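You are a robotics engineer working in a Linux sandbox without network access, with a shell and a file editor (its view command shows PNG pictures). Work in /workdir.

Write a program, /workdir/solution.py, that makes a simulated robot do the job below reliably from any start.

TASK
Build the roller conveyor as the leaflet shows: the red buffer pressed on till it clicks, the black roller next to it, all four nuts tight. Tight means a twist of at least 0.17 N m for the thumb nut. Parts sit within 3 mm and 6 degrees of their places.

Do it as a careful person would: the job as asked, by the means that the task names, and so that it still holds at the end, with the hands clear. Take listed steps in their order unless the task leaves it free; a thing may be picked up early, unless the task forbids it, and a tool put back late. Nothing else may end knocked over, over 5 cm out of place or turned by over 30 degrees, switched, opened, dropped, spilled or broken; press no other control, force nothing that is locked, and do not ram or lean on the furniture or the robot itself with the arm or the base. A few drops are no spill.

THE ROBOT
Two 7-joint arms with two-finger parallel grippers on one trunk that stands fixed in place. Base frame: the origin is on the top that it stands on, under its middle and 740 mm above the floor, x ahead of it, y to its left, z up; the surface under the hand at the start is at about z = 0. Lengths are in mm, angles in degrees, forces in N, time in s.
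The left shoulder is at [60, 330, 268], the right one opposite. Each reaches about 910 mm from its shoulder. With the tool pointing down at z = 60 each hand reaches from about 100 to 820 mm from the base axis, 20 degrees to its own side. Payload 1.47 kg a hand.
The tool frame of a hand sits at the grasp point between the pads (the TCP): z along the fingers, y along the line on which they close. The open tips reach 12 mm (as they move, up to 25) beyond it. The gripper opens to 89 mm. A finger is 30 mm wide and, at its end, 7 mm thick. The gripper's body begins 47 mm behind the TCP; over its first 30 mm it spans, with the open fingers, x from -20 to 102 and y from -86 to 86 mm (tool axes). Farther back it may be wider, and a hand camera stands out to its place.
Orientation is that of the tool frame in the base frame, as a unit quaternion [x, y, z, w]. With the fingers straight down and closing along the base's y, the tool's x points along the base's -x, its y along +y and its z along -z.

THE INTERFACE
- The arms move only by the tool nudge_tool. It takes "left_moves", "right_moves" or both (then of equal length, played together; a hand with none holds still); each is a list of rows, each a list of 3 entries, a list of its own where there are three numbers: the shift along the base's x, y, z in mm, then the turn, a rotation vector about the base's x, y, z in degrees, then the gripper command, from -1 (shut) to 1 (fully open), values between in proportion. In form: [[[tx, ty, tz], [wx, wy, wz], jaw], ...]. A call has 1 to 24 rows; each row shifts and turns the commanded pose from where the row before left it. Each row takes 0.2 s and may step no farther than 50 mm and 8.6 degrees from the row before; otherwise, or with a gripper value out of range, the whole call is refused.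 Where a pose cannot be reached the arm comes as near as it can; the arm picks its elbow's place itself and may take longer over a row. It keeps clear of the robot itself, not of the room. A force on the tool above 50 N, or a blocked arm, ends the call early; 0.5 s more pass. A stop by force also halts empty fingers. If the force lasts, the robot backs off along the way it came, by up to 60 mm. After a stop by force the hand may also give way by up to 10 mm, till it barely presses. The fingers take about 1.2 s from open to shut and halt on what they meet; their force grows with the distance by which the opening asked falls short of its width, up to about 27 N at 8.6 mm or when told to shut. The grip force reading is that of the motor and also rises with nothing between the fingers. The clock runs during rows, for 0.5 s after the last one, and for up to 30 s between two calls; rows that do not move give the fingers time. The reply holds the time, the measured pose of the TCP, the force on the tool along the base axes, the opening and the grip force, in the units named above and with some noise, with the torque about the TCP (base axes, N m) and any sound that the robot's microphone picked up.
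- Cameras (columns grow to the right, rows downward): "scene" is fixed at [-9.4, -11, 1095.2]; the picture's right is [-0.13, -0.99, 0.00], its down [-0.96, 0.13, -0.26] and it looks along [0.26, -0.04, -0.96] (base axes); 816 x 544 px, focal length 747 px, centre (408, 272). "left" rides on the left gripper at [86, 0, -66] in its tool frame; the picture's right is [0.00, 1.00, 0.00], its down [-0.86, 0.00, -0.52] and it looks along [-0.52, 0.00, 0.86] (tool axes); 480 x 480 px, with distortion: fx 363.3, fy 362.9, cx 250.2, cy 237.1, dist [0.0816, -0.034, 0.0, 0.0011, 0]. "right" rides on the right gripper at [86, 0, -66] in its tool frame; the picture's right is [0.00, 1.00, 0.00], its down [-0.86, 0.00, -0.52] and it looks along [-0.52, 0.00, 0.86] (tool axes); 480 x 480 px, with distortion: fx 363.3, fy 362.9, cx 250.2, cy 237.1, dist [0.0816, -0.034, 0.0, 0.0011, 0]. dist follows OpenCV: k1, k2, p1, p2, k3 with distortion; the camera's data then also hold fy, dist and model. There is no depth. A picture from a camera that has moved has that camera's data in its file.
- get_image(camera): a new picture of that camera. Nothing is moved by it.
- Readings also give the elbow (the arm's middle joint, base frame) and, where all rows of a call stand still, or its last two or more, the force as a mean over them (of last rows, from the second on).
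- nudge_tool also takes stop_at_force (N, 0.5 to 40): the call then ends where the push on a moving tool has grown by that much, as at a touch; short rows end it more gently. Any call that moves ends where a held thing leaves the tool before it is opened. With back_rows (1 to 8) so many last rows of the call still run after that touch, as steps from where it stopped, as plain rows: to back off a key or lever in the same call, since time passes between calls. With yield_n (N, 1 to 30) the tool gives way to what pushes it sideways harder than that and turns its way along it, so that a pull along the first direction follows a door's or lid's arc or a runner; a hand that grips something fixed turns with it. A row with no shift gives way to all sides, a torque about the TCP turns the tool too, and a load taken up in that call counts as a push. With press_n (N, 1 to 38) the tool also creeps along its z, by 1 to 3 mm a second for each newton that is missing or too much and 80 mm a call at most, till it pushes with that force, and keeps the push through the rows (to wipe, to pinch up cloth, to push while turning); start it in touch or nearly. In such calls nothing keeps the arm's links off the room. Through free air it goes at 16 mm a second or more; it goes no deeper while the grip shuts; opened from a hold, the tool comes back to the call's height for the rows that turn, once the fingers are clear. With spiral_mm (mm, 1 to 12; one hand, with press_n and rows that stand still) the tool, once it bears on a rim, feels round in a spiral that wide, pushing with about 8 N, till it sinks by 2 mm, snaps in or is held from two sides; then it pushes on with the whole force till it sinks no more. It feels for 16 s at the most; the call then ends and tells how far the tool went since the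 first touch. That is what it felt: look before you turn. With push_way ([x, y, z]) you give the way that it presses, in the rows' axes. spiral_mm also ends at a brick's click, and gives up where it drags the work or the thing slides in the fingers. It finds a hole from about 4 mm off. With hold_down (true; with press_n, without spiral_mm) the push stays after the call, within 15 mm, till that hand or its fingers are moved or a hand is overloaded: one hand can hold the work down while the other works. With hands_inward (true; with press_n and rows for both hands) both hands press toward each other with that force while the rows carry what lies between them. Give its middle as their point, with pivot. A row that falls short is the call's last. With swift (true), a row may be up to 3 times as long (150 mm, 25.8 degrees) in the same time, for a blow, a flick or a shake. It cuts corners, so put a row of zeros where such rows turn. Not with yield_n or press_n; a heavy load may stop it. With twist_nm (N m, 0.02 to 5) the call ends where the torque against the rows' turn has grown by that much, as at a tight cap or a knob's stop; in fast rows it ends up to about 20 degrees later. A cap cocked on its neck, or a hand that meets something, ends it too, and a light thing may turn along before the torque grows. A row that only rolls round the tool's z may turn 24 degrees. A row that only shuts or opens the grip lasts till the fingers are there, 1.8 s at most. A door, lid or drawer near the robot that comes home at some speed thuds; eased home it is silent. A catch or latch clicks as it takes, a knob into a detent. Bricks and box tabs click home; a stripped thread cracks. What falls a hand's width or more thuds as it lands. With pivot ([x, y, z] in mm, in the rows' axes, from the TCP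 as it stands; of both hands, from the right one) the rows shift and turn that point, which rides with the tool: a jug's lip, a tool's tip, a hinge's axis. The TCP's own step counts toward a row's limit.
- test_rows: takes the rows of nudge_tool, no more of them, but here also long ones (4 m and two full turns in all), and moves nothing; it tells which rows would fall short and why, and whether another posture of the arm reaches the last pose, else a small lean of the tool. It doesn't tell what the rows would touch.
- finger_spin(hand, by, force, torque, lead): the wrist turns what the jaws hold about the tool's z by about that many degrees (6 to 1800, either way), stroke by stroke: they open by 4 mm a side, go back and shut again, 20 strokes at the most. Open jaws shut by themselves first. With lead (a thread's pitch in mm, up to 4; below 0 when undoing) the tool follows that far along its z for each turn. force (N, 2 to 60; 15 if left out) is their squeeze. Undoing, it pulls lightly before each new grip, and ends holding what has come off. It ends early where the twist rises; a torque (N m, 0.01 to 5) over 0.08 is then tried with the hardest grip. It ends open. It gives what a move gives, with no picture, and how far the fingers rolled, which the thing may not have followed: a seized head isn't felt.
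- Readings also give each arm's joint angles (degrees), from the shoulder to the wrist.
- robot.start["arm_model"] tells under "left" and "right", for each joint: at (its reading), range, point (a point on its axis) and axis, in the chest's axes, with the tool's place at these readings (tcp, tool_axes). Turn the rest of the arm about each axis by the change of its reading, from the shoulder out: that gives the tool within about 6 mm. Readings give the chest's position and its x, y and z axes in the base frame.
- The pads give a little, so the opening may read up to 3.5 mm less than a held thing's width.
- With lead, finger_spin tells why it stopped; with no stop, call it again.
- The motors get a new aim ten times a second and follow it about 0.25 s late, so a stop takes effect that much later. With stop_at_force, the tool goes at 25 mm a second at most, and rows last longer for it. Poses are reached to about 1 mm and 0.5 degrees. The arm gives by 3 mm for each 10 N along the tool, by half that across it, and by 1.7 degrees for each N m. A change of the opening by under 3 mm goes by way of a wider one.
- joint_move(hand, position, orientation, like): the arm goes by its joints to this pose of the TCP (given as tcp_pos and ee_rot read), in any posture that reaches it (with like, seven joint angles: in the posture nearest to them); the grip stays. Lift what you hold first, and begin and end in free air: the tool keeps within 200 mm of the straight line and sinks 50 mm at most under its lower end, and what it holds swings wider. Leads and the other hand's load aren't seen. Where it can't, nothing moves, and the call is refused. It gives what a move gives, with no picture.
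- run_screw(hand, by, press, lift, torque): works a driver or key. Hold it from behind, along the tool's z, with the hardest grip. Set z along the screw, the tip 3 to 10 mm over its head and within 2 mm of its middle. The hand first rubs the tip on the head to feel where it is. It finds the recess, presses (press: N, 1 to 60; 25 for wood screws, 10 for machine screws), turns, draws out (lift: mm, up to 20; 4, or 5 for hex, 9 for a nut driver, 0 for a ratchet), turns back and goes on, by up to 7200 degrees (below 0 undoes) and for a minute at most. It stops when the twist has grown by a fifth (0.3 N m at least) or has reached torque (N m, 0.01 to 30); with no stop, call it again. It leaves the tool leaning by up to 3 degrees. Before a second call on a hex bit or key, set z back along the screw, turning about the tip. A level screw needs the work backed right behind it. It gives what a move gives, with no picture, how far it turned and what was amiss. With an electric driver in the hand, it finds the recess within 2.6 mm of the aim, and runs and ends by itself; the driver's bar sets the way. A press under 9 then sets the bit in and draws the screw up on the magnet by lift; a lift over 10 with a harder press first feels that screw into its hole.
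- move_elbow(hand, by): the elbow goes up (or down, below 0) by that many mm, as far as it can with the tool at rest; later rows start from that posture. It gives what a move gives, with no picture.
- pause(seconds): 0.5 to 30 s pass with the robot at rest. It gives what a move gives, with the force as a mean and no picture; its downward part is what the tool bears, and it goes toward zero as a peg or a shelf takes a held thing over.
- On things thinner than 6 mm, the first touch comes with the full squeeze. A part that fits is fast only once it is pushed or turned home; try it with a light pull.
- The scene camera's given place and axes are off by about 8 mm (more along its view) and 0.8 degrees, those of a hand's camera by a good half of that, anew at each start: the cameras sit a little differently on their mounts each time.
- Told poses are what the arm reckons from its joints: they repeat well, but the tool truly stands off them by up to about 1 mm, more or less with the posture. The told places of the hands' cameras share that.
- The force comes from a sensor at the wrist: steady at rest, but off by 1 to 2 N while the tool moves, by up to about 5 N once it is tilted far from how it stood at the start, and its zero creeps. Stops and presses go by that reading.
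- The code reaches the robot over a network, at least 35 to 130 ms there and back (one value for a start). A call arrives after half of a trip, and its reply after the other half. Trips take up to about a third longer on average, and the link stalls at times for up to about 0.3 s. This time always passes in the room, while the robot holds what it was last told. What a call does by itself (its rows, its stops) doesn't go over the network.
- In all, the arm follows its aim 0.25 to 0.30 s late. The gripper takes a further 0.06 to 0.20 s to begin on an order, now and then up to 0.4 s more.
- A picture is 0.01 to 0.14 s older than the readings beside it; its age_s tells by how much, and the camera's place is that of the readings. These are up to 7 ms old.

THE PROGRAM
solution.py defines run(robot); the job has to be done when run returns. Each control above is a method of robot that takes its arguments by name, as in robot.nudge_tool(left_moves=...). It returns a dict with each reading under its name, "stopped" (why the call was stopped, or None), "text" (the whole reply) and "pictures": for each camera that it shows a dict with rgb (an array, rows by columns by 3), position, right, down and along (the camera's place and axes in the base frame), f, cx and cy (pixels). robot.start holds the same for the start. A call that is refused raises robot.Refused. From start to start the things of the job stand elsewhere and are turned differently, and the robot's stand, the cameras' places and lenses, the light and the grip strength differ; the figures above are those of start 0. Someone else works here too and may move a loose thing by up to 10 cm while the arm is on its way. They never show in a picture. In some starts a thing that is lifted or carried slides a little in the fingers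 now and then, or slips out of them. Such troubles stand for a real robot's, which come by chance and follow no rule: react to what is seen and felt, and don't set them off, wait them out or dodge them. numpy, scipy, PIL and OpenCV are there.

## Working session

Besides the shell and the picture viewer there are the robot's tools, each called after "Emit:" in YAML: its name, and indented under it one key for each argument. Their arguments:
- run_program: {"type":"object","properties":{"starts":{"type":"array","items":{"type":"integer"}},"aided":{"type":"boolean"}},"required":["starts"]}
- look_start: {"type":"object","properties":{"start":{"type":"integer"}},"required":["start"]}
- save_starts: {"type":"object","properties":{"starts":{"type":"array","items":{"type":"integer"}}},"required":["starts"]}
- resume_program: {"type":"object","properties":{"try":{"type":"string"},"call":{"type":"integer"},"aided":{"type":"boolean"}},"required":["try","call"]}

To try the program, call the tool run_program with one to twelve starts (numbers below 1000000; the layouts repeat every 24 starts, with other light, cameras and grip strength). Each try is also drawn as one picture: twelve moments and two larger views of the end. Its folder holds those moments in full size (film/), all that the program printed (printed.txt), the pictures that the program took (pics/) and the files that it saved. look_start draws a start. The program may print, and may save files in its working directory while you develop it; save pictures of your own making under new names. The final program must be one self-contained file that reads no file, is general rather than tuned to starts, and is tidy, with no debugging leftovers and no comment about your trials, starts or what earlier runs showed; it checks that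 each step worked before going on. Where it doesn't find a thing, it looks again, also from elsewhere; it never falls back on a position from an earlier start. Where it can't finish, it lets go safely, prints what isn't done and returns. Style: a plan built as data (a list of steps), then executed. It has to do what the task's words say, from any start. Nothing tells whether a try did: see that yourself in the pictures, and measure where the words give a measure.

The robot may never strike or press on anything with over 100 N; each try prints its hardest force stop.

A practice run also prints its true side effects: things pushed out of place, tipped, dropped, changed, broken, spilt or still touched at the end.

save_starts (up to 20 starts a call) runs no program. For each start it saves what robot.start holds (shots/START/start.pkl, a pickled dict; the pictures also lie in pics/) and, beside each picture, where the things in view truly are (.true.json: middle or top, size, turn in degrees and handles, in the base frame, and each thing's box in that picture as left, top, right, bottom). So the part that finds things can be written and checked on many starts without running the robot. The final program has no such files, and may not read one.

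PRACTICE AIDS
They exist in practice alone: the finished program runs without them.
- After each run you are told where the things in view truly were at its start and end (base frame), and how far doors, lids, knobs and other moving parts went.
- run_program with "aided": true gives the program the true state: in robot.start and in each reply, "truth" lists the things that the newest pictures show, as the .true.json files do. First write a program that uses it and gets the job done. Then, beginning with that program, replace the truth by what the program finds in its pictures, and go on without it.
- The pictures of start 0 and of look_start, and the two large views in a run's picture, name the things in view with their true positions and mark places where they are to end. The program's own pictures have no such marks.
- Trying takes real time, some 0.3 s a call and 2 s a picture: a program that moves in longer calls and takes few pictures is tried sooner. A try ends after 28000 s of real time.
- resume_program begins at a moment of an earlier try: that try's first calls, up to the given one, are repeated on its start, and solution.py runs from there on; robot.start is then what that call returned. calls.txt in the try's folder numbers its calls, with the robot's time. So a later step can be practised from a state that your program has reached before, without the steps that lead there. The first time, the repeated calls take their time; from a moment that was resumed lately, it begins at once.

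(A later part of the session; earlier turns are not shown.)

```bash
cd /workdir; cat src/f_grasps.py src/h_plan.py
```

```text
# ---------------------------------------------------------------------------------------------
# Ways to take hold of things
# ---------------------------------------------------------------------------------------------

TIP_MARGIN = 1.5  # how far the fingers stay above the floor
ROLLS = (0, -10, 10, -20, 20)


class Grasp(NamedTuple):
    """The tool's pose in a thing's frame, the width held, the opening to come with, and how unwelcome it is.

    With a roll, the hand comes in turned about the thing's length, and the thing follows as it is gripped.
    """
    tool: np.ndarray
    width: float
    gap: float
    cost: float = 0.0
    roll: np.ndarray = np.eye(4)

    def on(self, pose):
        return pose @ self.roll @ self.tool

    def squared(self, held):
        """A thing's pose in the tool's frame, once the pads have centred it and turned it parallel to themselves."""
        result = inverse(self.tool)
        result[[0, 2], 3] = held[[0, 2], 3]
        return result


def bar_grasps(heights, offsets):
    """Grasps from the middle towards the camera's side, so that the camera sees most of the bar."""
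    return [Grasp(tool_pose((-offset, 0, height), 0), 16, 23, abs(offset - offsets[0]) / 15 + (height - heights[0]) / 3)
            for height, offset in product(heights, offsets)]


# The grasps for upright things. The board is held across two of its pegs, the cradle by a side.
GRASPS = {
    SLEEVE: [Grasp(tool_pose((0, 0, 21), 0), 18, 28)],
    BUFFER: [Grasp(tool_pose((0, 0, 17), 0), 22, 32)],
    NUT: [Grasp(tool_pose((0, 0, 19.5), 0), 23.5, 34)],
    RAIL: bar_grasps((18, 22), (40, 25, 55)),
    GUIDE: bar_grasps((23.5,), (40, 20, 60, 80)),
    ROLLER: [Grasp(tool_pose((0, 0, 17), 0), 19, 27)],
    BRAKE: [Grasp(tool_pose((0, 0, 17), 0), 19, 27)],
    BOARD: [Grasp(tool_pose((x, PEG_PITCH / 2, BOARD_TOP + 24), yaw), PEG_PITCH + 5, 70, abs(x) / 50)
            for x, yaw in product((-PEG_PITCH, 0, PEG_PITCH), (0, 180))],
    CRADLE: [Grasp(tool_pose((x, CRADLE_SIDES[1], 34.5), yaw), 12, 24, abs(x) / 25)
             for x, yaw in product(range(-105, 106, 21), (0, 180))],
}


def half_size(kind, quarters):
    return np.abs(apply(kind.rests[quarters].pose, kind.surface.points)).max(0)[:2]


def makeshift_grasps(kind, quarters):
    """Grasps that are only good for carrying a part elsewhere: across it or by its ends, leaning out of the way."""
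    rest = kind.rests[quarters].pose
    half_length, half_width = half_size(kind, quarters)
    count = int(max(half_length - 25, 0) / 20)
    sides = [(yaw, 2 * half_width) for yaw in (0, 180)]
    if abs(half_length - half_width) > 1 and not count:
        sides += [(yaw, 2 * half_length) for yaw in (90, 270)]
    depths = (7, 4, 1.5, -2) if kind in BARS else (7, 4, 1.5)
    grasps = []
    for step, (yaw, width), lean, roll in product(range(-count, count + 1), sides, (0, -15, 15, 30), ROLLS):
        tool = inverse(rest) @ tool_pose((20 * step, 0, rest[2, 3]), yaw, lean)
        axis = inverse(rest)[:3, :3] @ level(0, 0, 0, yaw)[:3, 0]
        flat = yaw % 180 or not quarters % 2 and not count
        grasps += [Grasp(backed(tool, TIP_REACH - depth), width, width + 7 + abs(roll) / 5,
                         abs(step) / 2 + abs(lean) / 20 + abs(roll) / 10 - depth / 3, frame(turn=roll * axis))
                   for depth in ((7, 4, 1.5, -2) if flat else depths)]
    return grasps


def tipping_grasp(kind, quarters):
    """A grasp from which the hand can lean over by a quarter turn, and set a round part down in its previous rest."""
    width = 2 * half_size(kind, quarters)[1]
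    grasp = inverse(kind.rests[quarters].pose) @ tool_pose((0, 0, 0), 180, -20)
    for rest in (kind.rests[quarters].pose, kind.rests[quarters - 1].pose):
        grasp = inverse(rest) @ raised(rest @ grasp, TIP_MARGIN - lowest(rest @ grasp, width))
    return Grasp(grasp, width, width + 10)


def passing_grasp(kind, quarters, end):
    """A grasp towards one end (1 or -1) of a bar, which leaves room for the other hand."""
    width = 2 * half_size(kind, quarters)[1]
    tool = tool_pose((60 * end, 0, TIP_REACH + 3), 90 - 90 * end)
    return Grasp(inverse(kind.rests[quarters].pose) @ tool, width, width + 9)


def righting_grasps(kind, quarters):
    if kind in BARS:
        return [passing_grasp(kind, quarters, end) for end in (1, -1)]
    return [tipping_grasp(kind, quarters)]


def room_for(tool, openings, obstacles):
    """How much room the hand has at a pose; none if it is too near the table."""
    if lowest(tool, min(openings)) < TIP_MARGIN - 0.5:
        return 0.0
    return min(clearance(tool, opening, obstacles) for opening in openings)


@dataclass
class Load:
    """A part in the fingers, with its pose in the tool's frame and the rest that it was taken from."""
    kind: Kind
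    held: np.ndarray
    width: float
    quarters: int


def in_hand(view, load):
    """Where a held part is now. A picture tells depth poorly, so it has moved down or tilted only if that shows."""
    def after(slips):
        guesses = [view.tool @ frame(slip) @ load.held for slip in slips]
        return refit([view], load.kind, guesses, (5, 0.3, 5, 0, 8, 0.1), (18, 12, 7, 3, 2), view.tool)

    steady = refit([view], load.kind, [view.tool @ load.held], (2, 0.3, 0, 0, 0.3, 0.1), (7, 3, 2), view.tool)
    slid = after(product((0, -5, 5), (0,), (0, 5)))
    if max(steady.likeness, slid.likeness) < 0.25 and load.kind in BARS:
        slid = after(product(range(-96, 97, 12), (0,), (0,)))
    change = inverse(view.tool) @ slid.pose - load.held
    has_slid = abs(change[2, 3]) > 2 or abs(change[0, 3]) > 2 or np.abs(change[:3, :3]).max() > 0.03
    return slid if has_slid and slid.likeness > steady.likeness + 0.05 else steady


class Fitting(NamedTuple):
    """How a part goes in: how far it slides after it first meets its place, and the opening to let go with."""
    depth: float
    release: float


FITTINGS = {SLEEVE: Fitting(78, 28), RAIL: Fitting(48, 24), ROLLER: Fitting(9, 23.5), BRAKE: Fitting(9, 23.5),
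            BUFFER: Fitting(12, 32), GUIDE: Fitting(26, 23), NUT: Fitting(6, 32)}
# Where a part is offered in turn if it doesn't go in: shifts along the tool's x and y, and a turn.
OFFERS = ((0, 0, 0), (0, 0, 0), (0.9, 0, 0), (-0.9, 0, 0), (0, 0.8, 0), (0, -0.8, 0), (0, 0, 0.4), (0, 0, -0.4),
          (1.8, 0, 0), (-1.8, 0, 0), (1, 1, 0), (-1, -1, 0), (1, -1, 0), (-1, 1, 0))


# ---------------------------------------------------------------------------------------------
# The plan. Places are in the base plate's frame, whose x runs along its arrow.
# ---------------------------------------------------------------------------------------------

class Step(NamedTuple):
    name: str
    skill: Callable
    arguments: tuple = ()


def installing(kind, places):
    return [Step(f"{kind.name} {number} of {len(places)}", Builder.install, (kind, place))
            for number, place in enumerate(places, 1)]


def fastening(number, stud):
    return [Step(f"thumb nut {number} on its stud", Builder.install, (NUT, level(*stud, 88))),
            Step(f"thumb nut {number} tight", Builder.tighten, (level(*stud, 82),))]


SIDES = (46.0, -46.0)
BUILDING = [
    Step("find the base plate", Builder.find_plate),
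    Step("calibrate the left camera", Builder.calibrate, ("left",)),
    Step("calibrate the right camera", Builder.calibrate, ("right",)),
    Step("find the parts", Builder.survey),
    *installing(SLEEVE, [level(*stud, 23) for stud in STUDS]),
    *installing(RAIL, [level(0, y, 49) for y in SIDES]),
    *installing(ROLLER, [level(x, 0, 54, 90) for x in NOTCHES[:-1]]),
    Step("black roller next to the buffer's post", Builder.install, (BRAKE, level(NOTCHES[-1], 0, 54, 90))),
    Step("red buffer on its post", Builder.install, (BUFFER, level(*POST, 66))),
    Step("red buffer pressed till it clicks", Builder.press_home),
    *installing(GUIDE, [level(0, y, 67) for y in SIDES]),
    *(step for number, stud in enumerate(STUDS, 1) for step in fastening(number, stud)),
]
TIDYING = [
    Step("hand empty", Builder.clear_hand),
    Step("peg board back in its place", Builder.put_back, (BOARD,)),
    Step("roller cradle back in its place", Builder.put_back, (CRADLE,)),
    Step("hands clear", Builder.retire),
]
ATTEMPTS = 6


def carry_out(builder, step):
    """Does a step, with a clear hand and a new look round after each trouble. Tells whether it is done."""
    for attempt in range(ATTEMPTS):
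        try:
            if attempt:
                builder.recover()
            step.skill(builder, *step.arguments)
            return True
        except (Trouble, builder.robot.Refused) as trouble:
            print(f"{step.name}: {trouble}")
    return False


def run(robot):
    builder = Builder(robot)
    undone = list(dropwhile(lambda step: carry_out(builder, step), BUILDING))
    undone += [step for step in TIDYING if not carry_out(builder, step)]
    print("Not done: " + "; ".join(step.name for step in undone) if undone else "The conveyor is built.")
```

```bash
cd /workdir; cat src/g_builder.py
```

```text
# ---------------------------------------------------------------------------------------------
# The work
# ---------------------------------------------------------------------------------------------

# Points (x, y, height) to look down from: over the whole table, closer, and round the edges.
WIDE_STATIONS = ((275, 240, 420), (330, 30, 420), (275, -240, 420))
CLOSE_STATIONS = tuple((310, y, 300) for y in (450, 280, 100, -100, -280, -450))
OUTER_STATIONS = ((440, 500, 330), (230, 540, 330), (210, 110, 300), (210, -110, 300), (230, -540, 330),
                  (440, -500, 330))
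# Poses for calibrating a camera: ahead of and beside the plate's middle, and the heading.
CALIBRATION = ((40, 85, 20), (40, -75, 20), (0, -25, 90), (0, 115, 90), (-10, 0, 180), (0, -95, 265))
SPARE_PLACES = tuple(product(range(150, 521, 20), range(-480, 481, 20)))
MEETING_POINT = (370.0, 0.0, 200.0)
TIGHT = 0.25  # N m
THREAD_PITCH = 1.0


class Builder:
    """The skills that the plan's steps call on."""

    def __init__(self, robot):
        self.robot, self.sounds = robot, []
        self.left, self.right = Arm(robot, "left", self.sounds), Arm(robot, "right", self.sounds)
        self.arm, self.load = self.left, None
        self.bench = Bench()
        self.slid = {BOARD: np.zeros(3), CRADLE: np.zeros(3)}

    def other_arm(self):
        return self.right if self.arm is self.left else self.left

    def use(self, arm):
        self.arm = arm
        self.other_arm().park()
        return arm

    def arms_for(self, pose):
        """Both arms, the nearer one first."""
        return (self.left, self.right) if pose[1, 3] > 20 else (self.right, self.left)

    # Looking

    def look_down(self, x, y, height):
        arm = self.use(self.arm if y * self.arm.outward > -120 else self.other_arm())
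        arm.gap = FULL_OPENING
        return arm.look_from(overhead(x, y, height, 180))

    def look_round(self, stations):
        return [self.look_down(*station) for station in stations[::self.arm.outward]]

    def look_closely(self, kind, pose):
        """Two views of a place, from different sides."""
        arm = self.use(self.arms_for(pose)[0])
        arm.gap = FULL_OPENING
        height = max(pose[2, 3] + (190 if kind in BARS else 110), TRAVEL_HEIGHT)

        def standpoint(yaw):
            tool = level(*pose[:2, 3], 0, yaw * arm.outward) @ tool_pose((-0.2 * height, 0, height), 0)
            away = (tool - arm.foot)[:3, 3] * (1, 1, 0)
            tool = shifted(tool, unit(away) * max(LEAST_RADIUS + 25 - np.linalg.norm(away), 0))
            return shifted(tool, (min(460 - tool[0, 3], 0), 0, 0))

        standpoints = filter(arm.reaches, map(standpoint, (100, 200, 150, 50)))
        return [arm.look_from(tool) for tool in islice(standpoints, 2)]

    def find_plate(self):
        for stations in (WIDE_STATIONS[1:2], WIDE_STATIONS, CLOSE_STATIONS):
            self.bench.seek(self.look_round(stations), PLATE)
            if not self.bench.missing(PLATE):
                return
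        raise Trouble("the base plate isn't to be seen")

    def calibrate(self, side):
        arm = self.use(getattr(self, side))
        plate = self.bench.all_of(PLATE)[0]
        x, y, _ = plate.pose[:3, 3]
        views = [arm.look_from(tool_pose((x + ahead, y + beside * arm.outward, 160), yaw * arm.outward))
                 for ahead, beside, yaw in CALIBRATION]
        arm.mount, arm.plate = calibrated(views, plate.pose)
        plate.pose = arm.plate

    def survey(self):
        """Finds all loose things anew. What isn't in its pocket, or may have fallen over, gets a closer look."""
        bench = self.bench
        bench.loose = []
        for stations in (WIDE_STATIONS, CLOSE_STATIONS, OUTER_STATIONS):
            views = self.look_round(stations)
            for kind in (LEAFLET, *POCKETS, *BARS):
                if kind not in BARS or all(thing.kind is not kind for thing in bench.lost):
                    bench.seek(views, kind)
            for kind in FITTINGS:
                for trace in bench.traces(views, kind):
                    bench.identify(self.look_closely(kind, trace), kind, trace)
            if not any(bench.missing(kind) for kind in KIT):
                return

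    # Taking hold and setting down

    def grasp_options(self, arm, things, grasps, carry):
        """The grasps that have room, each with its thing and the pose to take that in, the best first."""
        options = []
        for thing in things:
            obstacles = self.bench.obstacles(thing)
            for pose, grasp in product(thing.alike(), grasps):
                tool = grasp.on(pose)
                if arm.may_reach(tool) and arm.may_reach(shifted(tool, carry)):
                    room = room_for(tool, (grasp.gap, grasp.width), obstacles)
                    strain = abs(arm.heading(tool) - 110 * arm.outward) / 100
                    if room > 0.5:
                        options.append((grasp.cost + strain + 2 * max(3.5 - room, 0), thing, pose, grasp))
        return [option[1:] for option in sorted(options, key=lambda option: option[0])]

    def choose_grasp(self, things, grasps, carry=(0, 0, 0)):
        """Chooses an arm, a thing and a grasp with which the thing can then be carried so far."""
        for arm in self.arms_for(things[0].pose):
            for thing, pose, grasp in self.grasp_options(arm, things, grasps, carry)[:12]:
                tool = grasp.on(pose)
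                if self.use(arm).reaches(backed(tool, LOOK_DISTANCE), tool, shifted(tool, carry)):
                    thing.pose = pose
                    return thing, grasp
        return None

    def take_hold(self, thing, grasp):
        arm = self.arm
        arm.gap = grasp.gap
        view = arm.look_from(backed(grasp.on(thing.pose), LOOK_DISTANCE))
        sighting = refit([view], thing.kind, lengthwise(thing.pose, 7.5))
        self.bench.lost.append(thing)
        if sighting.likeness < 0.15 or distance(sighting.pose, thing.pose) > 9:
            raise Trouble(f"the {thing.kind.name} isn't where it was")
        thing.pose = sighting.pose
        goal = grasp.on(thing.pose)
        arm.move(backed(goal, 30), goal, step=5, rest=1, stop_at_force=5)
        arm.grip(0)
        if not arm.holds(grasp.width):
            raise Trouble(f"the fingers missed the {thing.kind.name}")
        self.bench.lost.remove(thing)

    def pick_up(self, thing, grasp):
        arm = self.arm
        self.take_hold(thing, grasp)
        self.load = Load(thing.kind, grasp.squared(inverse(arm.pose) @ thing.pose), grasp.width, thing.quarters)
        self.bench.loose.remove(thing)
        lift = STUD_TOP + 25 - thing.points[:, 2].min() if thing.stray else 20
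        arm.move(raised(arm.aim, lift), step=5, stop_at_force=10)

    def let_go(self, gap):
        self.load = None
        self.arm.release(gap)

    def spare_places(self, quarters):
        """Places on the table for the held part, with room to let go of it and to take it again, the nearest first."""
        arm, load, kind = self.arm, self.load, self.load.kind
        obstacles = self.bench.obstacles()
        others = KDTree(obstacles[:, :2])
        next_grasps = righting_grasps(kind, quarters) if quarters else GRASPS[kind][:1]
        rest = kind.rests[quarters].pose
        places = [level(x, y, 0, yaw) @ rest for x, y in SPARE_PLACES if others.query((x, y))[0] > 35
                  for yaw in range(0, 360, 30)]

        def effort(place):
            return distance(place, arm.aim) + abs(arm.heading(place @ inverse(load.held)) - 110 * arm.outward)

        for place in sorted(places, key=effort):
            tool, thing = place @ inverse(load.held), Thing(kind, place)
            way = (raised(tool, 40), tool, backed(tool, LOOK_DISTANCE))
            again = (grasp.on(pose) for pose, grasp in product(thing.alike(), next_grasps))
            if (all(map(arm.may_reach, way)) and others.query(thing.points[::5, :2])[0].min() > 25
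                    and thing.points[:, 0].min() > 100
                    and all(clearance(pose, load.width + 10, obstacles) > 10 for pose in way)
                    and any(arm.may_reach(pose) and clearance(pose, load.width + 10, obstacles) > 6 for pose in again)):
                yield place

    def set_down(self, quarters):
        """Lays the held part on the table, in one of its rests."""
        arm, load = self.arm, self.load
        for place in islice(self.spare_places(quarters), 30):
            goal = place @ inverse(load.held)
            if arm.reaches(goal, backed(goal, LOOK_DISTANCE)):
                arm.travel(raised(goal, 30), step=30)
                arm.attempt(raised(goal, -0.5), step=3, rest=1, stop_at_force=3)
                self.check_grip()
                self.let_go(load.width + 10)
                self.bench.loose.append(Thing(load.kind, place, stray=True))
                return
        raise Trouble(f"there is no room to set the {load.kind.name} down")

    def check_grip(self):
        if not self.arm.holds(self.load.width):
            raise Trouble(f"the {self.load.kind.name} has slipped from the fingers")

    # Getting a part to where it can be taken properly

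    def fetch(self, kind):
        """Picks up a part of a kind: a stray one first, since that may be in the way."""
        for _ in range(6):
            things = self.bench.lying_about(kind)
            things = [thing for thing in things if thing.stray][:1] or things
            if not things:
                raise Trouble(f"no {kind.name} is to be seen")
            choice = not things[0].quarters and self.choose_grasp(things, GRASPS[kind])
            if choice:
                return self.pick_up(*choice)
            self.make_ready(things[0])
        raise Trouble(f"the {kind.name} doesn't get to lie well")

    def make_ready(self, thing):
        """Draws a part's holder out from the arm's foot, or turns the part towards upright, or lays it in the open."""
        kind, quarters = thing.kind, thing.quarters
        holder, arm = self.bench.floor_under(thing.pose), self.arms_for(thing.pose)[0]
        if holder and holder.kind in POCKETS and distance(thing.pose, arm.foot) < LEAST_RADIUS + 12:
            return self.slide(holder, self.way_out(holder, thing, arm))
        righting = quarters and self.choose_grasp([thing], righting_grasps(kind, quarters))
        choice = righting or self.choose_grasp([thing], makeshift_grasps(kind, quarters))
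        if not choice:
            raise Trouble(f"the fingers can't get at the {kind.name}")
        self.pick_up(*choice)
        if righting and kind in BARS:
            self.pass_over()
        self.set_down(quarters - 1 if righting else quarters)

    def pass_over(self):
        """Passes the held bar to the other hand, which takes it from a side that is a quarter turn on."""
        giver, taker, load = self.arm, self.other_arm(), self.load
        end = np.sign(inverse(load.held)[0, 3])
        meeting = level(*MEETING_POINT, 90 * end * giver.outward) @ frame(turn=(90 * load.quarters - 45, 0, 0))
        giver.travel(meeting @ inverse(load.held), step=30)
        grasp = passing_grasp(load.kind, load.quarters - 1, -end)
        goal = grasp.on(giver.pose @ load.held)
        taker.gap = grasp.gap + 10
        taker.travel(backed(goal, LOOK_DISTANCE))
        if taker.attempt(goal, step=5, rest=1, stop_at_force=5):
            taker.grip(0)
        if taker.holds(grasp.width):
            self.arm, self.load = taker, Load(load.kind, inverse(grasp.tool), grasp.width, load.quarters - 1)
        self.other_arm().release(40)
        self.other_arm().park()
        if self.arm is giver:
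            raise Trouble(f"the other hand missed the {load.kind.name}")

    # Holders

    def way_out(self, holder, part, arm):
        """The shortest free shift of a holder that brings its contents, or at least one part, within an arm's reach."""
        contents = self.bench.contents(holder)
        outline = holder.points[::3, :2]
        others = [(KDTree(thing.points[:, :2]), thing.kind in BARS) for thing in self.bench.fixed + self.bench.loose
                  if thing not in (holder, *contents)] + [(KDTree(ROBOT_FEET[:, :2]), False)]
        for wanted, room_for_bars in ((contents, 28), (contents, 6), ([part], 6)):
            limits = [(tree, min(room_for_bars if is_bar else 6, tree.query(outline)[0].min() - 0.5))
                      for tree, is_bar in others]
            for length, angle in product(range(20, 170, 10), sorted(range(-90, 91, 10), key=abs)):
                shift = apply(level(0, 0, 0, angle), (length, 0, 0))
                swept = np.vstack([outline + share * shift[:2] for share in (0.25, 0.5, 0.75, 1)])
                if (all(distance(shifted(thing.pose, shift), arm.foot) > LEAST_RADIUS + 15 for thing in wanted)
                        and all(tree.query(swept, distance_upper_bound=30)[0].min() > room for tree, room in limits)):
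                    return shift
        raise Trouble(f"there is no room to draw the {holder.kind.name} out")

    def slide(self, holder, shift):
        choice = self.choose_grasp([holder], GRASPS[holder.kind], shift)
        if not choice:
            raise Trouble(f"the {holder.kind.name} offers no hold")
        arm, contents = self.arm, self.bench.contents(holder)
        self.take_hold(*choice)
        start, goal = arm.pose, shifted(arm.aim, shift)
        for _ in range(2):
            if arm.attempt(goal, step=4, rest=2, stop_at_force=25):
                break
        gone = (arm.pose - start)[:3, 3] * (1, 1, 0)
        self.slid[holder.kind] += gone
        self.let_go(choice[1].gap)

        before, expected = holder.pose, shifted(holder.pose, gone)
        sighting = refit([self.look_down(max(expected[0, 3], 290), expected[1, 3], 350)], holder.kind,
                         lengthwise(expected, 5))
        if sighting.likeness < 0.2 or np.linalg.norm(shift - gone) > 8:
            raise Trouble(f"the {holder.kind.name} didn't slide as it should")
        for thing in (holder, *contents):
            thing.pose = sighting.pose @ inverse(before) @ thing.pose

    def put_back(self, kind):
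        if np.linalg.norm(self.slid[kind]) > 15:
            if self.bench.missing(kind):
                raise Trouble(f"the {kind.name} isn't to be seen")
            self.slide(self.bench.all_of(kind)[0], -self.slid[kind])

    # Putting in

    def best_turn(self, place):
        """A place, turned so that the hand has the most room there and little to turn."""
        arm, load = self.arm, self.load
        obstacles = self.bench.obstacles()

        def cost(turned):
            tool = turned @ inverse(load.held)
            room = clearance(tool, FITTINGS[load.kind].release, obstacles)
            return 100 * (not arm.may_reach(tool)) + abs(arm.heading(tool) - arm.heading(arm.aim)) / 90 - min(room, 3)

        return min(Thing(load.kind, place).alike(), key=cost)

    def check_load(self):
        """Looks how the part sits in the fingers. It won't do if it has tilted, or a bar is held near its holes."""
        load, view = self.load, self.arm.look()
        sighting = in_hand(view, load)
        held = inverse(view.tool) @ sighting.pose
        if sighting.likeness > 0.15:
            load.held = held
        if sighting.likeness <= 0.15 or held[2, 2] > -0.98 or abs(held[0, 3]) > 95:
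            raise Trouble(f"the {load.kind.name} sits askew in the fingers")

    def lower(self, goal, depth):
        """Lowers the held part from just above where it meets its place, and tells whether it went home."""
        arm = self.arm

        def down_to(height, step, force):
            return (arm.holds(self.load.width)
                    and arm.attempt(at_height(arm.aim, goal[2, 3] + height), step=step, stop_at_force=force))

        if down_to(max(depth - 6, -1), 1.5, 3) and depth > 15:
            down_to(4, 5, 6)
        for _ in range(3):
            height = arm.pose[2, 3] - goal[2, 3]
            if height > depth - 2.5 or (height < 1.5 and (arm.stopped or height < -3)):
                break
            down_to(min(height, 0) - 2, 2, 5)
        return arm.holds(self.load.width) and arm.pose[2, 3] - goal[2, 3] < 2

    def insert(self, place):
        """Offers the held part to its place till it goes in (True) or slips from the fingers (False)."""
        arm, load, depth = self.arm, self.load, FITTINGS[self.load.kind].depth
        try:
            arm.travel(raised(place @ inverse(load.held), depth + 14), step=30)
            for along, across, turn in OFFERS:
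                self.check_grip()
                self.check_load()
                goal = place @ inverse(load.held)
                goal = nudged(goal, apply(level(0, 0, 0, yaw_of(goal)), (along, across, 0)), (0, 0, turn))
                arm.settle(raised(goal, depth + 3), turn=0.15 if load.kind.rests[0].span else 2)
                if self.lower(goal, depth):
                    return True
                arm.move(at_height(arm.aim, goal[2, 3] + depth + 8), step=5, rest=2)
        except Trouble:
            if arm.holds(load.width):
                raise
            return False
        raise Trouble(f"the {load.kind.name} doesn't go into its place")

    def sits_in(self, view, kind, place):
        sighting = refit([view], kind, lengthwise(place, 2.5))
        turn = np.linalg.norm(turn_between(place, sighting.pose)) if kind.rests[0].span else 0
        return sighting.likeness > 0.2 and distance(sighting.pose, place) < 2.2 and turn < 3

    def install(self, kind, place_on_plate):
        self.fetch(kind)
        arm, load = self.arm, self.load
        place = self.best_turn(arm.plate @ place_on_plate)
        went_home = self.insert(place)
        if went_home:
            self.let_go(FITTINGS[kind].release)
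        else:
            self.clear_hand()
            arm.travel(backed(place @ inverse(load.held), LOOK_DISTANCE + FITTINGS[kind].depth))
        view = arm.look()
        if not (self.sits_in(view, kind, place) or went_home and judged([view], kind, place).colour > 0.3):
            self.bench.lost.append(Thing(kind, place))
            raise Trouble(f"the {kind.name} isn't in its place" if went_home else f"the {kind.name} has fallen")
        self.bench.fixed.append(Thing(kind, place))
        self.bench.lost.clear()

    def has_clicked(self):
        return self.sounds[-1:] in (["snap"], ["click"])

    def press_home(self):
        """Presses on the buffer with shut fingers, unless it has clicked already."""
        for force in (20, 35):
            if not self.has_clicked():
                arm, top = self.arm, self.bench.all_of(BUFFER)[0].pose[:3, 3] + (0, 0, 16 + TIP_REACH)
                above = tool_pose(top + (0, 0, 20), 110 * arm.outward)
                arm.travel(above)
                arm.grip(0)
                arm.attempt(raised(above, -22), step=2, stop_at_force=4)
                arm.play([arm.row()] * 10, press_n=force)
                arm.aim = arm.pose
                arm.move(above, step=10)
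        if not self.has_clicked():
            raise Trouble("the buffer hasn't clicked")

    def tighten(self, seat_on_plate):
        """Runs a nut down, with the hand centred anew every two turns, till it takes the torque."""
        arm = self.use(self.left)
        seat = arm.plate @ seat_on_plate
        goal = tool_pose(seat[:3, 3] + (0, 0, 22), arm.middle_heading)
        arm.gap = 32
        arm.travel(raised(goal, 30))
        for height in (3, 1, 0, 0, 0):
            arm.move(raised(goal, height), step=5, rest=1, stop_at_force=5)
            if arm.screw_down(720, THREAD_PITCH, TIGHT):
                break
        else:
            raise Trouble("the nut doesn't get tight")
        self.let_go(32)
        if not self.sits_in(arm.look(), NUT, seat):
            raise Trouble("the nut is tight but not down on the bar")
        min(self.bench.all_of(NUT), key=lambda nut: distance(nut.pose, seat)).pose = seat

    # Getting clear

    def clear_hand(self):
        """Sets down whatever the hand holds, and lifts the hand clear."""
        arm, load = self.arm, self.load
        if load and arm.opening > 0.6 * load.width:
            load.width = arm.opening
            self.set_down(load.quarters)
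        elif arm.aim[2, 3] < TRAVEL_HEIGHT - 10:
            self.let_go(min(max(arm.opening + 6, 24), FULL_OPENING))
        if load:
            self.bench.lost.append(Thing(load.kind, arm.pose))
        self.load = None

    def recover(self):
        self.clear_hand()
        self.arm.park()
        if self.right.plate is not None:
            self.survey()

    def retire(self):
        for arm in (self.arm, self.other_arm()):
            arm.park()
```

```bash
cd /workdir; cat dev/tail_rec.py 2>/dev/null | head -150 || ls dev; ls dev; cat dev/dv.py dev/sh.py dev/ld.py
```

```text
ba.py
ba2.py
build.sh
cal_004_start0_left.npy
cal_004_start0_right.npy
cal_004_start3_left.npy
config.txt
core0.py
core1.py
dv.py
e1.py
e2.py
e3.py
e4.py
e5.py
e6.py
e7.py
ed.py
ex.py
explib.py
grid.py
inject.py
lay.py
ld.py
lint.py
m1.py
m2.py
main.py
main017.py
mont.py
mounts.pkl
o.sh
reach.py
rec.py
sh.py
t1.py
t2.py
t3.py
t4.py
t5.py
t6.py
t7.py
tr.py
from main import *
from ld import log,grid
def views(L,mount=None):
    return [View(l['pic'],l['read'][l['hand']+'_tcp_pos'],l['read'][l['hand']+'_opening'],CAMERA_ON_TOOL if mount is None else mount[l['hand']]) for l in L]
def u8(rgb,g=100): return np.clip(rgb*g,0,255).astype(np.uint8)
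def top(v,T,hx,hy,res=0.1,gain=110):
    B,A=np.meshgrid(np.arange(hy,-hy,-res),np.arange(-hx,hx,res),indexing='ij')
    im=u8(sample(v.rgb,v.project(apply(T,np.stack([A,B,A*0],-1)))),gain)
    for s in range(-int(hx),int(hx)+1):
        if res>0.15 and s%2: continue
        k=min(int((s+hx)/res),im.shape[1]-1);im[-(14 if s%10==0 else 5):,k]=(0,255,0) if s else (255,0,0)
    for s in range(-int(hy),int(hy)+1):
        if res>0.15 and s%2: continue
        k=min(int((s+hy)/res),im.shape[0]-1);im[k,:(14 if s%10==0 else 5)]=(0,255,0) if s else (255,0,0)
    return im
def overlay(v,items,sc=1,crop=None,gain=100):
    im=cv2.resize(u8(v.rgb,gain),None,fx=sc,fy=sc,interpolation=cv2.INTER_CUBIC)
    for T,outline in items:
        e=outline(apply(inverse(T),v.eye));P=apply(T,e.points);P=P[v.shows(P)]
        for p in (v.project(P)+.5)*sc-.5:
            cv2.circle(im,tuple(np.round(p).astype(int)),1 if sc>=2 else 0,(0,255,0),-1)
    if crop: im=im[int(crop[1]*sc):int(crop[3]*sc),int(crop[0]*sc):int(crop[2]*sc)]
    return im
def xyyaw(T): return np.r_[T[:3,3],yaw_of(T)].round(2)
import pickle
def stream(path):
    o=[]
    with open(path,'rb') as f:
        while True:
            try:o.append(pickle.load(f))
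            except EOFError:return o
def rv(run):
    V=[]
    for d in stream(f'/workdir/runs/{run}/views.pkl'):
        v=View(d['pic'],d['tcp'],d['opening'],d['mount']);v.d=d;V.append(v)
    return V
SURV=[1,2,4,6,7,8,10,11,13,17,18,23]
def sv(s):
    run=f'015_start{s}';V=rv(run);c=pickle.load(open(f'/workdir/runs/{run}/cal.pkl','rb'))
    for v in V:v.remount(c['arms'][v.d['side']=='right']['mount'])
    return V
def truths(run):
    T={}
    for n,k,r in stream(f'/workdir/runs/{run}/calls.pkl'):
        t=r.get('truth')
        if t:
            for x in (t['things'] if isinstance(t,dict) and 'things' in t else t): T[(x['name'],tuple(x['centre']))]=x
    return T
# usage: sh.py run v1 v2 ... [-s scale] [-c cols]  (draws recorded fits)
from dv import *
import sys
a=sys.argv[1:];opt={'-s':0.7,'-c':3}
for k in opt:
    if k in a:i=a.index(k);opt[k]=float(a[i+1]);del a[i:i+2]
K={k.name:k for k in (*KIT,PLATE,LEAFLET)};ims=[];lab=[];run=None
for x in a:
    if 'start' in x:run=x;D=stream(f'/workdir/runs/{run}/views.pkl');L=stream(f'/workdir/runs/{run}/looks.pkl');continue
    d=D[int(x)];v=View(d['pic'],d['tcp'],d['opening'],d['mount'])
    ims.append(overlay(v,[(l['pose'],K[l['kind']].outline) for l in L if l['view']==int(x)],opt['-s'],None,100));lab.append(run.split('start')[1]+':'+x)
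grid(ims,int(opt['-c']),'a',1,lab)
import pickle,numpy as np,cv2
from scipy.spatial.transform import Rotation as Rot
np.set_printoptions(suppress=True,precision=2,linewidth=200)
def log(run): return pickle.load(open(f'/workdir/runs/{run}/log.pkl','rb'))
def grid(ims,cols,out,sc=1,labels=None):
    o=[]
    for i,im in enumerate(ims):
        im=np.ascontiguousarray(im).astype(np.uint8)
        if im.ndim==2: im=np.dstack([im]*3)
        if sc!=1: im=cv2.resize(im,None,fx=sc,fy=sc,interpolation=cv2.INTER_CUBIC if sc>1 else cv2.INTER_AREA)
        im=im.copy();cv2.putText(im,str(i if labels is None else labels[i]),(3,14),0,0.5,(0,255,0),1);o.append(im)
    h=max(i.shape[0] for i in o);w=max(i.shape[1] for i in o)
    o=[np.pad(i,((0,h-i.shape[0]),(0,w-i.shape[1]),(0,0))) for i in o]
    while len(o)%cols:o.append(np.zeros_like(o[0]))
    cv2.imwrite('/workdir/view/'+out+'.png',np.vstack([np.hstack(o[i:i+cols]) for i in range(0,len(o),cols)])[:,:,::-1])
```

```bash
cd /workdir; ls runs/019_start1; grep -n -E "INJECT|TRACES|IDENT|SET DOWN|PASSED|STOP|SLID|!!!|^== |missed|fallen" runs/019_start1/out.txt | sed -E 's/ +/ /g; s/array//g' | cut -c1-200 | tail -50
```

```text
calls.pkl
calls.txt
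film
film.png
looks.pkl
out.txt
pics
printed.txt
recover1.pkl
recover10.pkl
recover2.pkl
recover3.pkl
recover4.pkl
recover5.pkl
recover6.pkl
recover7.pkl
recover8.pkl
recover9.pkl
solution.py
state0.pkl
state1.pkl
state10.pkl
state11.pkl
state12.pkl
state2.pkl
state28.pkl
state29.pkl
state3.pkl
state30.pkl
state31.pkl
state4.pkl
state5.pkl
state6.pkl
state7.pkl
state8.pkl
state9.pkl
surveyed1.pkl
surveyed10.pkl
surveyed2.pkl
surveyed3.pkl
surveyed4.pkl
surveyed5.pkl
surveyed6.pkl
surveyed7.pkl
surveyed8.pkl
surveyed9.pkl
views.pkl
34:== 5 leg sleeve 2 of 4 call 79 clock 199.3 wall 319
39: INJECT leg sleeve 9 14 [347.4 -17.2 149.7 131.84]
41:!!! leg sleeve 2 of 4: the leg sleeve has fallen
48: TRACES leg sleeve 10.7 [(28, 347, 89, 23, 0, 0.55), (29, 347, 89, 23, 0, 0.52), (28, 339, 170, 70, 0, 0.38), (29, 346, 147, 70, -1, 0.27), (30, 377, -25, 9, 177, 0.23), (28, 388, 292, 9, 17, 0.22)
49: IDENT leg sleeve [31, 32] [347. 89. 23. -0.] -> ([348.2, 89.3, 23.0, 0.3], 'q', 0, 'tilt', 0.0, [0.96, 0.76, 1.0]) 3.4
57:== 6 leg sleeve 3 of 4 call 120 clock 294.0 wall 470
64:== 7 leg sleeve 4 of 4 call 139 clock 325.2 wall 513
69: STOP 146 stopped in row 22 (left hand): the held thing left the tool; the commanded pose is now the measured [254.8, -73.1, 136.7]
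71:!!! leg sleeve 4 of 4: the leg sleeve has fallen
78: TRACES leg sleeve 11.7 [(42, 262, 1, 23, 0, 0.74), (43, 264, 2, 23, 0, 0.61), (42, 272, 5, 70, 1, 0.36), (42, 376, -70, 9, 179, 0.32), (42, 265, 146, 70, 0, 0.32), (41, 258, 172, 70, 1, 0.29)]
79: IDENT leg sleeve [44, 45] [262. 1. 23. 0.] -> ([264.1, 2.7, 23.0, -0.0], 'q', 0, 'tilt', 0.0, [0.9, 0.86, 1.0]) 5.2
87:== 8 side rail 1 of 2 call 183 clock 427.9 wall 656
91: STOP 190 stopped in row 7 (right hand): the held thing left the tool; the commanded pose is now the measured [436.9, -11.6, 150.6]
93:!!! side rail 1 of 2: the side rail has fallen
99: TRACES side rail 18.0 [(52, 462, -75, 11, 91, 0.98), (51, 398, -137, 11, 83, 0.94), (51, 461, -76, 11, 91, 0.87), (51, 397, -137, 11, -97, 0.85), (52, 462, -111, 11, 91, 0.61), (51, 402, -101, 11,
100: IDENT side rail [54, 55] [462. -75. 11. 91.] -> ([461.6, -75.7, 11.0, 90.7], 'q', 0, 'tilt', 0.0, [0.99, 0.88, 1.0]) 7.0
101: IDENT side rail [56, 57] [ 398. -137. 11. 83.] -> ([397.9, -136.7, 11.0, 82.5], 'q', 0, 'tilt', 0.0, [0.95, 0.87, 1.0]) 7.6
109:== 9 side rail 2 of 2 call 232 clock 549.3 wall 825
113: INJECT side rail 8 10 [257. 4.4 128.3 89.84]
115:!!! side rail 2 of 2: the side rail has fallen
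121: TRACES side rail 20.1 [(64, 276, 32, 16, 90, 0.96), (64, 276, -4, 16, 90, 0.62), (64, 276, 68, 16, 90, 0.58), (64, 276, -40, 16, 90, 0.53), (65, 275, 103, 16, 90, 0.45), (65, 344, 47, 66, -90, 0.
122: IDENT side rail [66, 67] [276. 32. 16. 90.] -> ([274.7, 30.9, 16.0, 89.6], 'q', 1, 'tilt', 0.0, [0.98, 0.83, 1.0]) 10.4
127: PASSED right 16.0
128: SET DOWN 0 [410. -80. 11. 90.] tool [ 409.6 -140.2 76.5 -89.92] [122.2 -64.2 -87.5 137. -70.1 73.1 -13.3] 0.2
135:== 10 steel roller 1 of 5 call 293 clock 706.5 wall 1052
142:== 11 steel roller 2 of 5 call 311 clock 735.7 wall 1086
149:== 12 steel roller 3 of 5 call 333 clock 770.7 wall 1133
159: INJECT steel roller 21 25 [ 303.7 63.3 92.6 -180. ]
161:!!! steel roller 3 of 5: the steel roller has fallen
168: TRACES steel roller 12.3 [(84, 346, 98, 65, 96, 0.56), (84, 345, 69, 65, 89, 0.55), (83, 304, 26, 65, 2, 0.53), (84, 300, 100, 65, 177, 0.49), (84, 299, 138, 65, 0, 0.47), (82, 345, -54, 65, 90, 
169: IDENT steel roller [85, 86] [346. 98. 65. 96.] -> ([303.1, 99.6, 62.5, 173.7], 'q', 0, 'tilt', 6.2, [0.41, 0.75, 1.0]) 7.0
174:!!! steel roller 3 of 5: the fingers missed the steel roller
182: TRACES steel roller 9.7 [(89, 347, -10, 65, 96, 0.56), (89, 345, 61, 65, 90, 0.55), (88, 346, 99, 65, 95, 0.5), (89, 303, 97, 65, 176, 0.48), (89, 302, 134, 65, 176, 0.47), (88, 344, 70, 65, 91, 
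183: IDENT steel roller [91, 92] [347. -10. 65. 96.] -> 6.9
184: IDENT steel roller [93, 94] [345. 61. 65. 90.] -> ([346.3, 93.9, 61.6, 89.3], 'q', 0, 'tilt', 9.4, [0.35, 0.81, 1.0]) 6.1
189:!!! steel roller 3 of 5: the fingers missed the steel roller
196: TRACES steel roller 14.3 [(96, 345, 99, 65, 91, 0.54), (96, 345, 140, 65, 89, 0.51), (97, 304, 27, 65, 176, 0.48), (97, 345, 63, 65, 89, 0.48), (98, 346, -54, 65, 90, 0.46), (96, 300, 103, 65, 0,
197: IDENT steel roller [99, 100] [345. 99. 65. 91.] -> ([348.3, 63.2, 61.5, 93.7], 'q', 0, 'tilt', 12.6, [0.29, 0.83, 1.0]) 7.1
202:!!! steel roller 3 of 5: the fingers missed the steel roller
209: TRACES steel roller 13.0 [(103, 303, 97, 65, 176, 0.51), (103, 303, 27, 65, 176, 0.51), (102, 299, 138, 65, 0, 0.51), (102, 345, 69, 65, 89, 0.49), (103, 347, 61, 65, 84, 0.48), (102, 345, 140, 6
210: IDENT steel roller [105, 106] [303. 97. 65. 176.] -> ([304.7, 140.5, 63.3, 174.0], 'q', 0, 'tilt', 5.0, [0.36, 0.86, 1.0]) 6.5
215:!!! steel roller 3 of 5: the fingers missed the steel roller
222: TRACES steel roller 13.9 [(108, 346, 98, 65, 95, 0.52), (109, 303, 95, 65, 179, 0.52), (109, 303, 27, 65, 176, 0.51), (109, 347, 61, 65, 84, 0.5), (108, 345, 140, 65, 89, 0.49), (109, 302, 133, 6
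223: IDENT steel roller [111, 112] [346. 98. 65. 95.] -> ([347.7, 99.3, 63.2, 88.0], 'q', 0, 'tilt', 7.0, [0.36, 0.85, 1.0]) 7.9
228:!!! steel roller 3 of 5: the fingers missed the steel roller
229:== 28 hand empty call 474 clock 1218.1 wall 1762
230:== 29 peg board back in its place call 476 clock 1221.1 wall 1768
231:== 30 roller cradle back in its place call 476 clock 1221.1 wall 1768
236:== 31 hands clear call 487 clock 1245.7 wall 1802
237:!!! Not done: steel roller 3 of 5; steel roller 4 of 5; steel roller 5 of 5; black roller next to the buffer's post; red buffer on its post; red buffer pressed till it clicks; guide bar 1 of 2; gu
```

```bash
cd /workdir; cat dev/rec.py dev/inject.py; cd dev; python3 sh.py 019_start1 82 83 84 85 86 87 -s 1.0 -c 3
```

```text
# ---- dev recorder ----
import pickle as _pk, time as _time, os as _os, traceback as _tb, random as _random
np.set_printoptions(suppress=True, precision=2, linewidth=200)
_out = open('out.txt', 'w')
_cfg = eval(open('/workdir/dev/config.txt').read())
def P(*a): print(*a, file=_out, flush=True)
def xyz(T): return np.r_[T[:3, 3], yaw_of(T)].round(2)
def tilt(T): return round(math.degrees(math.acos(min(1, abs(T[2, :3]).max()))), 1)
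class Rec:
    def __init__(s, robot, n=0):
        s._r = robot; s.start = robot.start; s.Refused = robot.Refused; s.n = n; s.f = open('calls.pkl', 'wb'); s.clock = 0
    def __getattr__(s, name):
        def call(**k):
            t = _time.time(); r = getattr(s._r, name)(**k); s.n += 1; s.clock = r.get('clock', s.clock)
            _pk.dump((name, k, dict({a: b for a, b in r.items() if a != 'pictures'}, wall=_time.time()-t, n=s.n)), s.f); s.f.flush()
            if name == 'test_rows' and 'fall short' in r['text']: P('    test_rows', r['text'][:110])
            if name == 'joint_move': P('    JOINT_MOVE', k['hand'], r[k['hand'] + '_joint angles'])
            if name == 'finger_spin': P('    spin', r.get('fingers rolled'), r.get('strokes'), r[k['hand'] + '_tcp_pos'], r[k['hand'] + '_contact_force'], s.clock)
            if r.get('heard'): P('    HEARD', r['heard'])
            if r.get('stopped') and name != 'test_rows' and 'as much as was asked' not in r['stopped']:
                P('    STOP', s.n, r['stopped'][:100], *[r[a + '_tcp_pos'] for a in ('left', 'right') if a + '_moves' in k])
            return r
        return call
_vf = open('views.pkl', 'wb')
_nv = [0]
_View = View.__init__
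def _view(self, pic, tcp, opening, mount):
    _View(self, pic, tcp, opening, mount); self.number = _nv[0]; _nv[0] += 1
    _pk.dump(dict(pic=pic, tcp=tcp, opening=opening, mount=mount, call=_B[0].robot.n), _vf); _vf.flush()
View.__init__ = _view
_KINDS = {k.name: k for k in (*KIT, PLATE, LEAFLET)}
def _plain(b):
    T = lambda L: [(t.kind.name, t.pose, t.stray) for t in L]
    return dict(n=b.robot.n, arms=[{k: v for k, v in vars(a).items() if k not in ('robot', 'sounds')} for a in (b.left, b.right)], arm=b.arm.side, sounds=list(b.sounds),
                fixed=T(b.bench.fixed), loose=T(b.bench.loose), lost=T(b.bench.lost), slid={k.name: v.copy() for k, v in b.slid.items()},
                load=b.load and (b.load.kind.name, b.load.held, b.load.width, b.load.quarters))
def _restore(b, d):
    b.robot.n = d['n']; b.sounds += d['sounds']
    for a, s in zip((b.left, b.right), d['arms']): vars(a).update(s)
    b.arm = getattr(b, d['arm'])
    for key in ('fixed', 'loose', 'lost'): setattr(b.bench, key, [Thing(_KINDS[k], p, s) for k, p, s in d[key]])
    b.slid = {_KINDS[k]: v for k, v in d['slid'].items()}
    b.load = d['load'] and Load(_KINDS[d['load'][0]], *d['load'][1:])
_lf = open('looks.pkl', 'wb')
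def _note(what, view, kind, guess, pose, s=()):
    _pk.dump(dict(what=what, view=view.number, kind=kind.name, guess=guess, pose=pose, s=tuple(s)), _lf); _lf.flush()
_quiet = [0]
_refit = refit
def refit(views, kind, guesses, *a):
    s = _refit(views, kind, guesses, *a); guess = guesses[len(guesses) // 2]
    if not _quiet[0]:
        P(f'   v{views[0].number} refit {kind.name}', xyz(s.pose), 'd', (s.pose - guess)[:2, 3].round(1), np.round(s[1:], 2)); _note('refit', views[0], kind, guess, s.pose, s[1:])
    return s
_in_hand = in_hand
def in_hand(view, load):
    _quiet[0] += 1; s = _in_hand(view, load); _quiet[0] -= 1; h = inverse(view.tool) @ s.pose
    P(f'   v{view.number} held', load.held[:3, 3], '->', h[:3, 3], turn_between(load.held, h), np.round(s[1:], 2), view.opening, 'SLID' * bool(np.abs(h - load.held).max() > 2)); _note('held', view, load.kind, view.tool @ load.held, s.pose, s[1:])
    return s
def _wrap(cls, name, after, quiet=False):
    f = getattr(cls, name)
    def g(self, *a, **k):
        _quiet[0] += quiet; t = _time.process_time()
        try: r = f(self, *a, **k)
        finally: _quiet[0] -= quiet
        _cpu[0] = round(_time.process_time() - t, 1); after(self, r, *a); return r
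    setattr(cls, name, g)
_cpu = [0]
def _seek(s, r, v, k):
    P('   seek', k.name, [w.number for w in v], [xyz(t.pose).round(1).tolist() for t in s.all_of(k) if t in s.loose or k not in KIT], 'missing', s.missing(k),
      *[[(t.kind.name[:3], *t.pose[:2, 3].round().astype(int).tolist()) for t in s.contents(h)] for h in s.all_of(k) if k in POCKETS])
_wrap(Bench, 'seek', _seek, True)
_wrap(Bench, 'sightings', lambda s, r, v, k, rests, heights: len(heights) > 1 and P('   TRACES', k.name, _cpu[0], [(w.number, *xyz(x.pose).round().astype(int).tolist(), round(float(x.score), 2)) for x, w in r[:6]]), True)
_ident = Bench.identify
def _identify(s, views, kind, trace):
    n = len(s.loose); _quiet[0] += 1; t0 = _time.process_time(); _ident(s, views, kind, trace); _quiet[0] -= 1; t = s.loose[n:]
    P('   IDENT', kind.name, [v.number for v in views], xyz(trace).round(), '->', *[(xyz(x.pose).round(1).tolist(), 'q', x.quarters, 'tilt', tilt(x.pose), np.round(_refit(views, kind, [x.pose], ON_A_LEVEL, (2,))[1:], 2).tolist()) for x in t], round(_time.process_time() - t0, 1))
    for v in views:
        for x in t: _note('ident', v, kind, trace, x.pose)
Bench.identify = _identify
_wrap(Builder, 'choose_grasp', lambda s, r, t, g, *a: P('   grasp', len(g), r and (s.arm.side, r[0].kind.name, xyz(r[1].on(r[0].pose)), 'tilt', tilt(r[1].on(r[0].pose)), round(float(r[1].cost), 1)), _cpu[0]))
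_wrap(Builder, 'take_hold', lambda s, r, t, g: P('   hold', xyz(s.arm.pose), s.arm.opening))
_wrap(Builder, 'lower', lambda s, r, g, d: P('   lower', r, 'off', (s.arm.pose - g)[:3, 3], turn_between(g, s.arm.pose)[2].round(2), 'goal', xyz(g)))
_wrap(Builder, 'way_out', lambda s, r, *a: P('   way out', r, _cpu[0]))
_wrap(Builder, 'set_down', lambda s, r, q: P('   SET DOWN', q, xyz(s.bench.loose[-1].pose), 'tool', xyz(s.arm.pose), s.arm.joints, _cpu[0]))
_wrap(Builder, 'pass_over', lambda s, r: P('   PASSED', s.arm.side, s.arm.opening))
_recover, _nrec = Builder.recover, [0]
def _rec(b):
    _nrec[0] += 1; _pk.dump(_plain(b), open(f'recover{_nrec[0]}.pkl', 'wb')); P(f'   recover{_nrec[0]} call {b.robot.n}'); _recover(b)
    _pk.dump(_plain(b), open(f'surveyed{_nrec[0]}.pkl', 'wb')); P(f'   surveyed{_nrec[0]} call {b.robot.n}')
Builder.recover = _rec
_carry_out, _print = carry_out, print
def print(*a, **k):
    _print(*[str(x)[:150] for x in a], **k) if 'file' not in k else _print(*a, **k)
    if 'file' not in k: _print('!!!', *a, file=_out, flush=True)
_T0 = _time.time()
_PLAN, _run, _init, _B = BUILDING + TIDYING, run, Builder.__init__, [None]
_step = [0]
def carry_out(builder, step):
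    i = _step[0] = [s is step for s in _PLAN].index(True)
    _pk.dump(_plain(builder), open(f'state{i}.pkl', 'wb'))
    P(f'== {i} {step.name}  call {builder.robot.n} clock {builder.robot.clock} wall {_time.time() - _T0:.0f}')
    if _cfg.pop('recover', 0): builder.recover()
    return _carry_out(builder, step)
def _binit(self, r):
    _init(self, r); _B[0] = self
    if _cfg.get('state'): _restore(self, _pk.load(open('/workdir/runs/' + _cfg['state'] + '.pkl', 'rb')))
Builder.__init__ = _binit
if _cfg.get('hook'): exec(open('/workdir/dev/' + _cfg['hook'] + '.py').read())
def run(robot):
    global BUILDING, TIDYING
    keep = _cfg.get('only') or range(_cfg.get('first', 0), _cfg.get('last', 99))
    BUILDING, TIDYING = ([s for s in L if [s is t for t in _PLAN].index(True) in keep] for L in (BUILDING, TIDYING))
    r = Rec(robot)
    try: _run(r)
    except Exception: P(_tb.format_exc()); raise
    P('END clock', r.clock, 'wall', round(_time.time() - _T0))
# drops parts on purpose: once for each step in _cfg['drop'] (or any step, with chance _cfg['p'])
_rng = _random.Random()
_dropped = set()
_insert = Builder.insert
def _insert2(self, place):
    i = _step[0]; arm = self.arm; load = self.load
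    if i not in _dropped:
        _dropped.add(i)
        if i in _cfg.get('drop', range(99)) and _rng.random() < _cfg.get('p', 1):
            goal = raised(place @ inverse(load.held), FITTINGS[load.kind].depth + 14)
            rows = arm.rows(arm.way_to(goal), 30)
            k = _rng.randint(int(_cfg.get('lo', 0.2) * len(rows)), int(_cfg.get('hi', 0.9) * len(rows)))
            jaw = 2 * (load.width + 14) / FULL_OPENING - 1
            rows = rows[:k] + [[a, b, jaw] for a, b, _ in rows[k:k + 5]]
            arm.play(rows + [[[0, 0, 0], [0, 0, 0], jaw]] * 4); arm.aim = arm.pose
            P('   INJECT', load.kind.name, k, len(rows), xyz(arm.pose)); arm.grip(0)
            return False
    return _insert(self, place)
Builder.insert = _insert2
```

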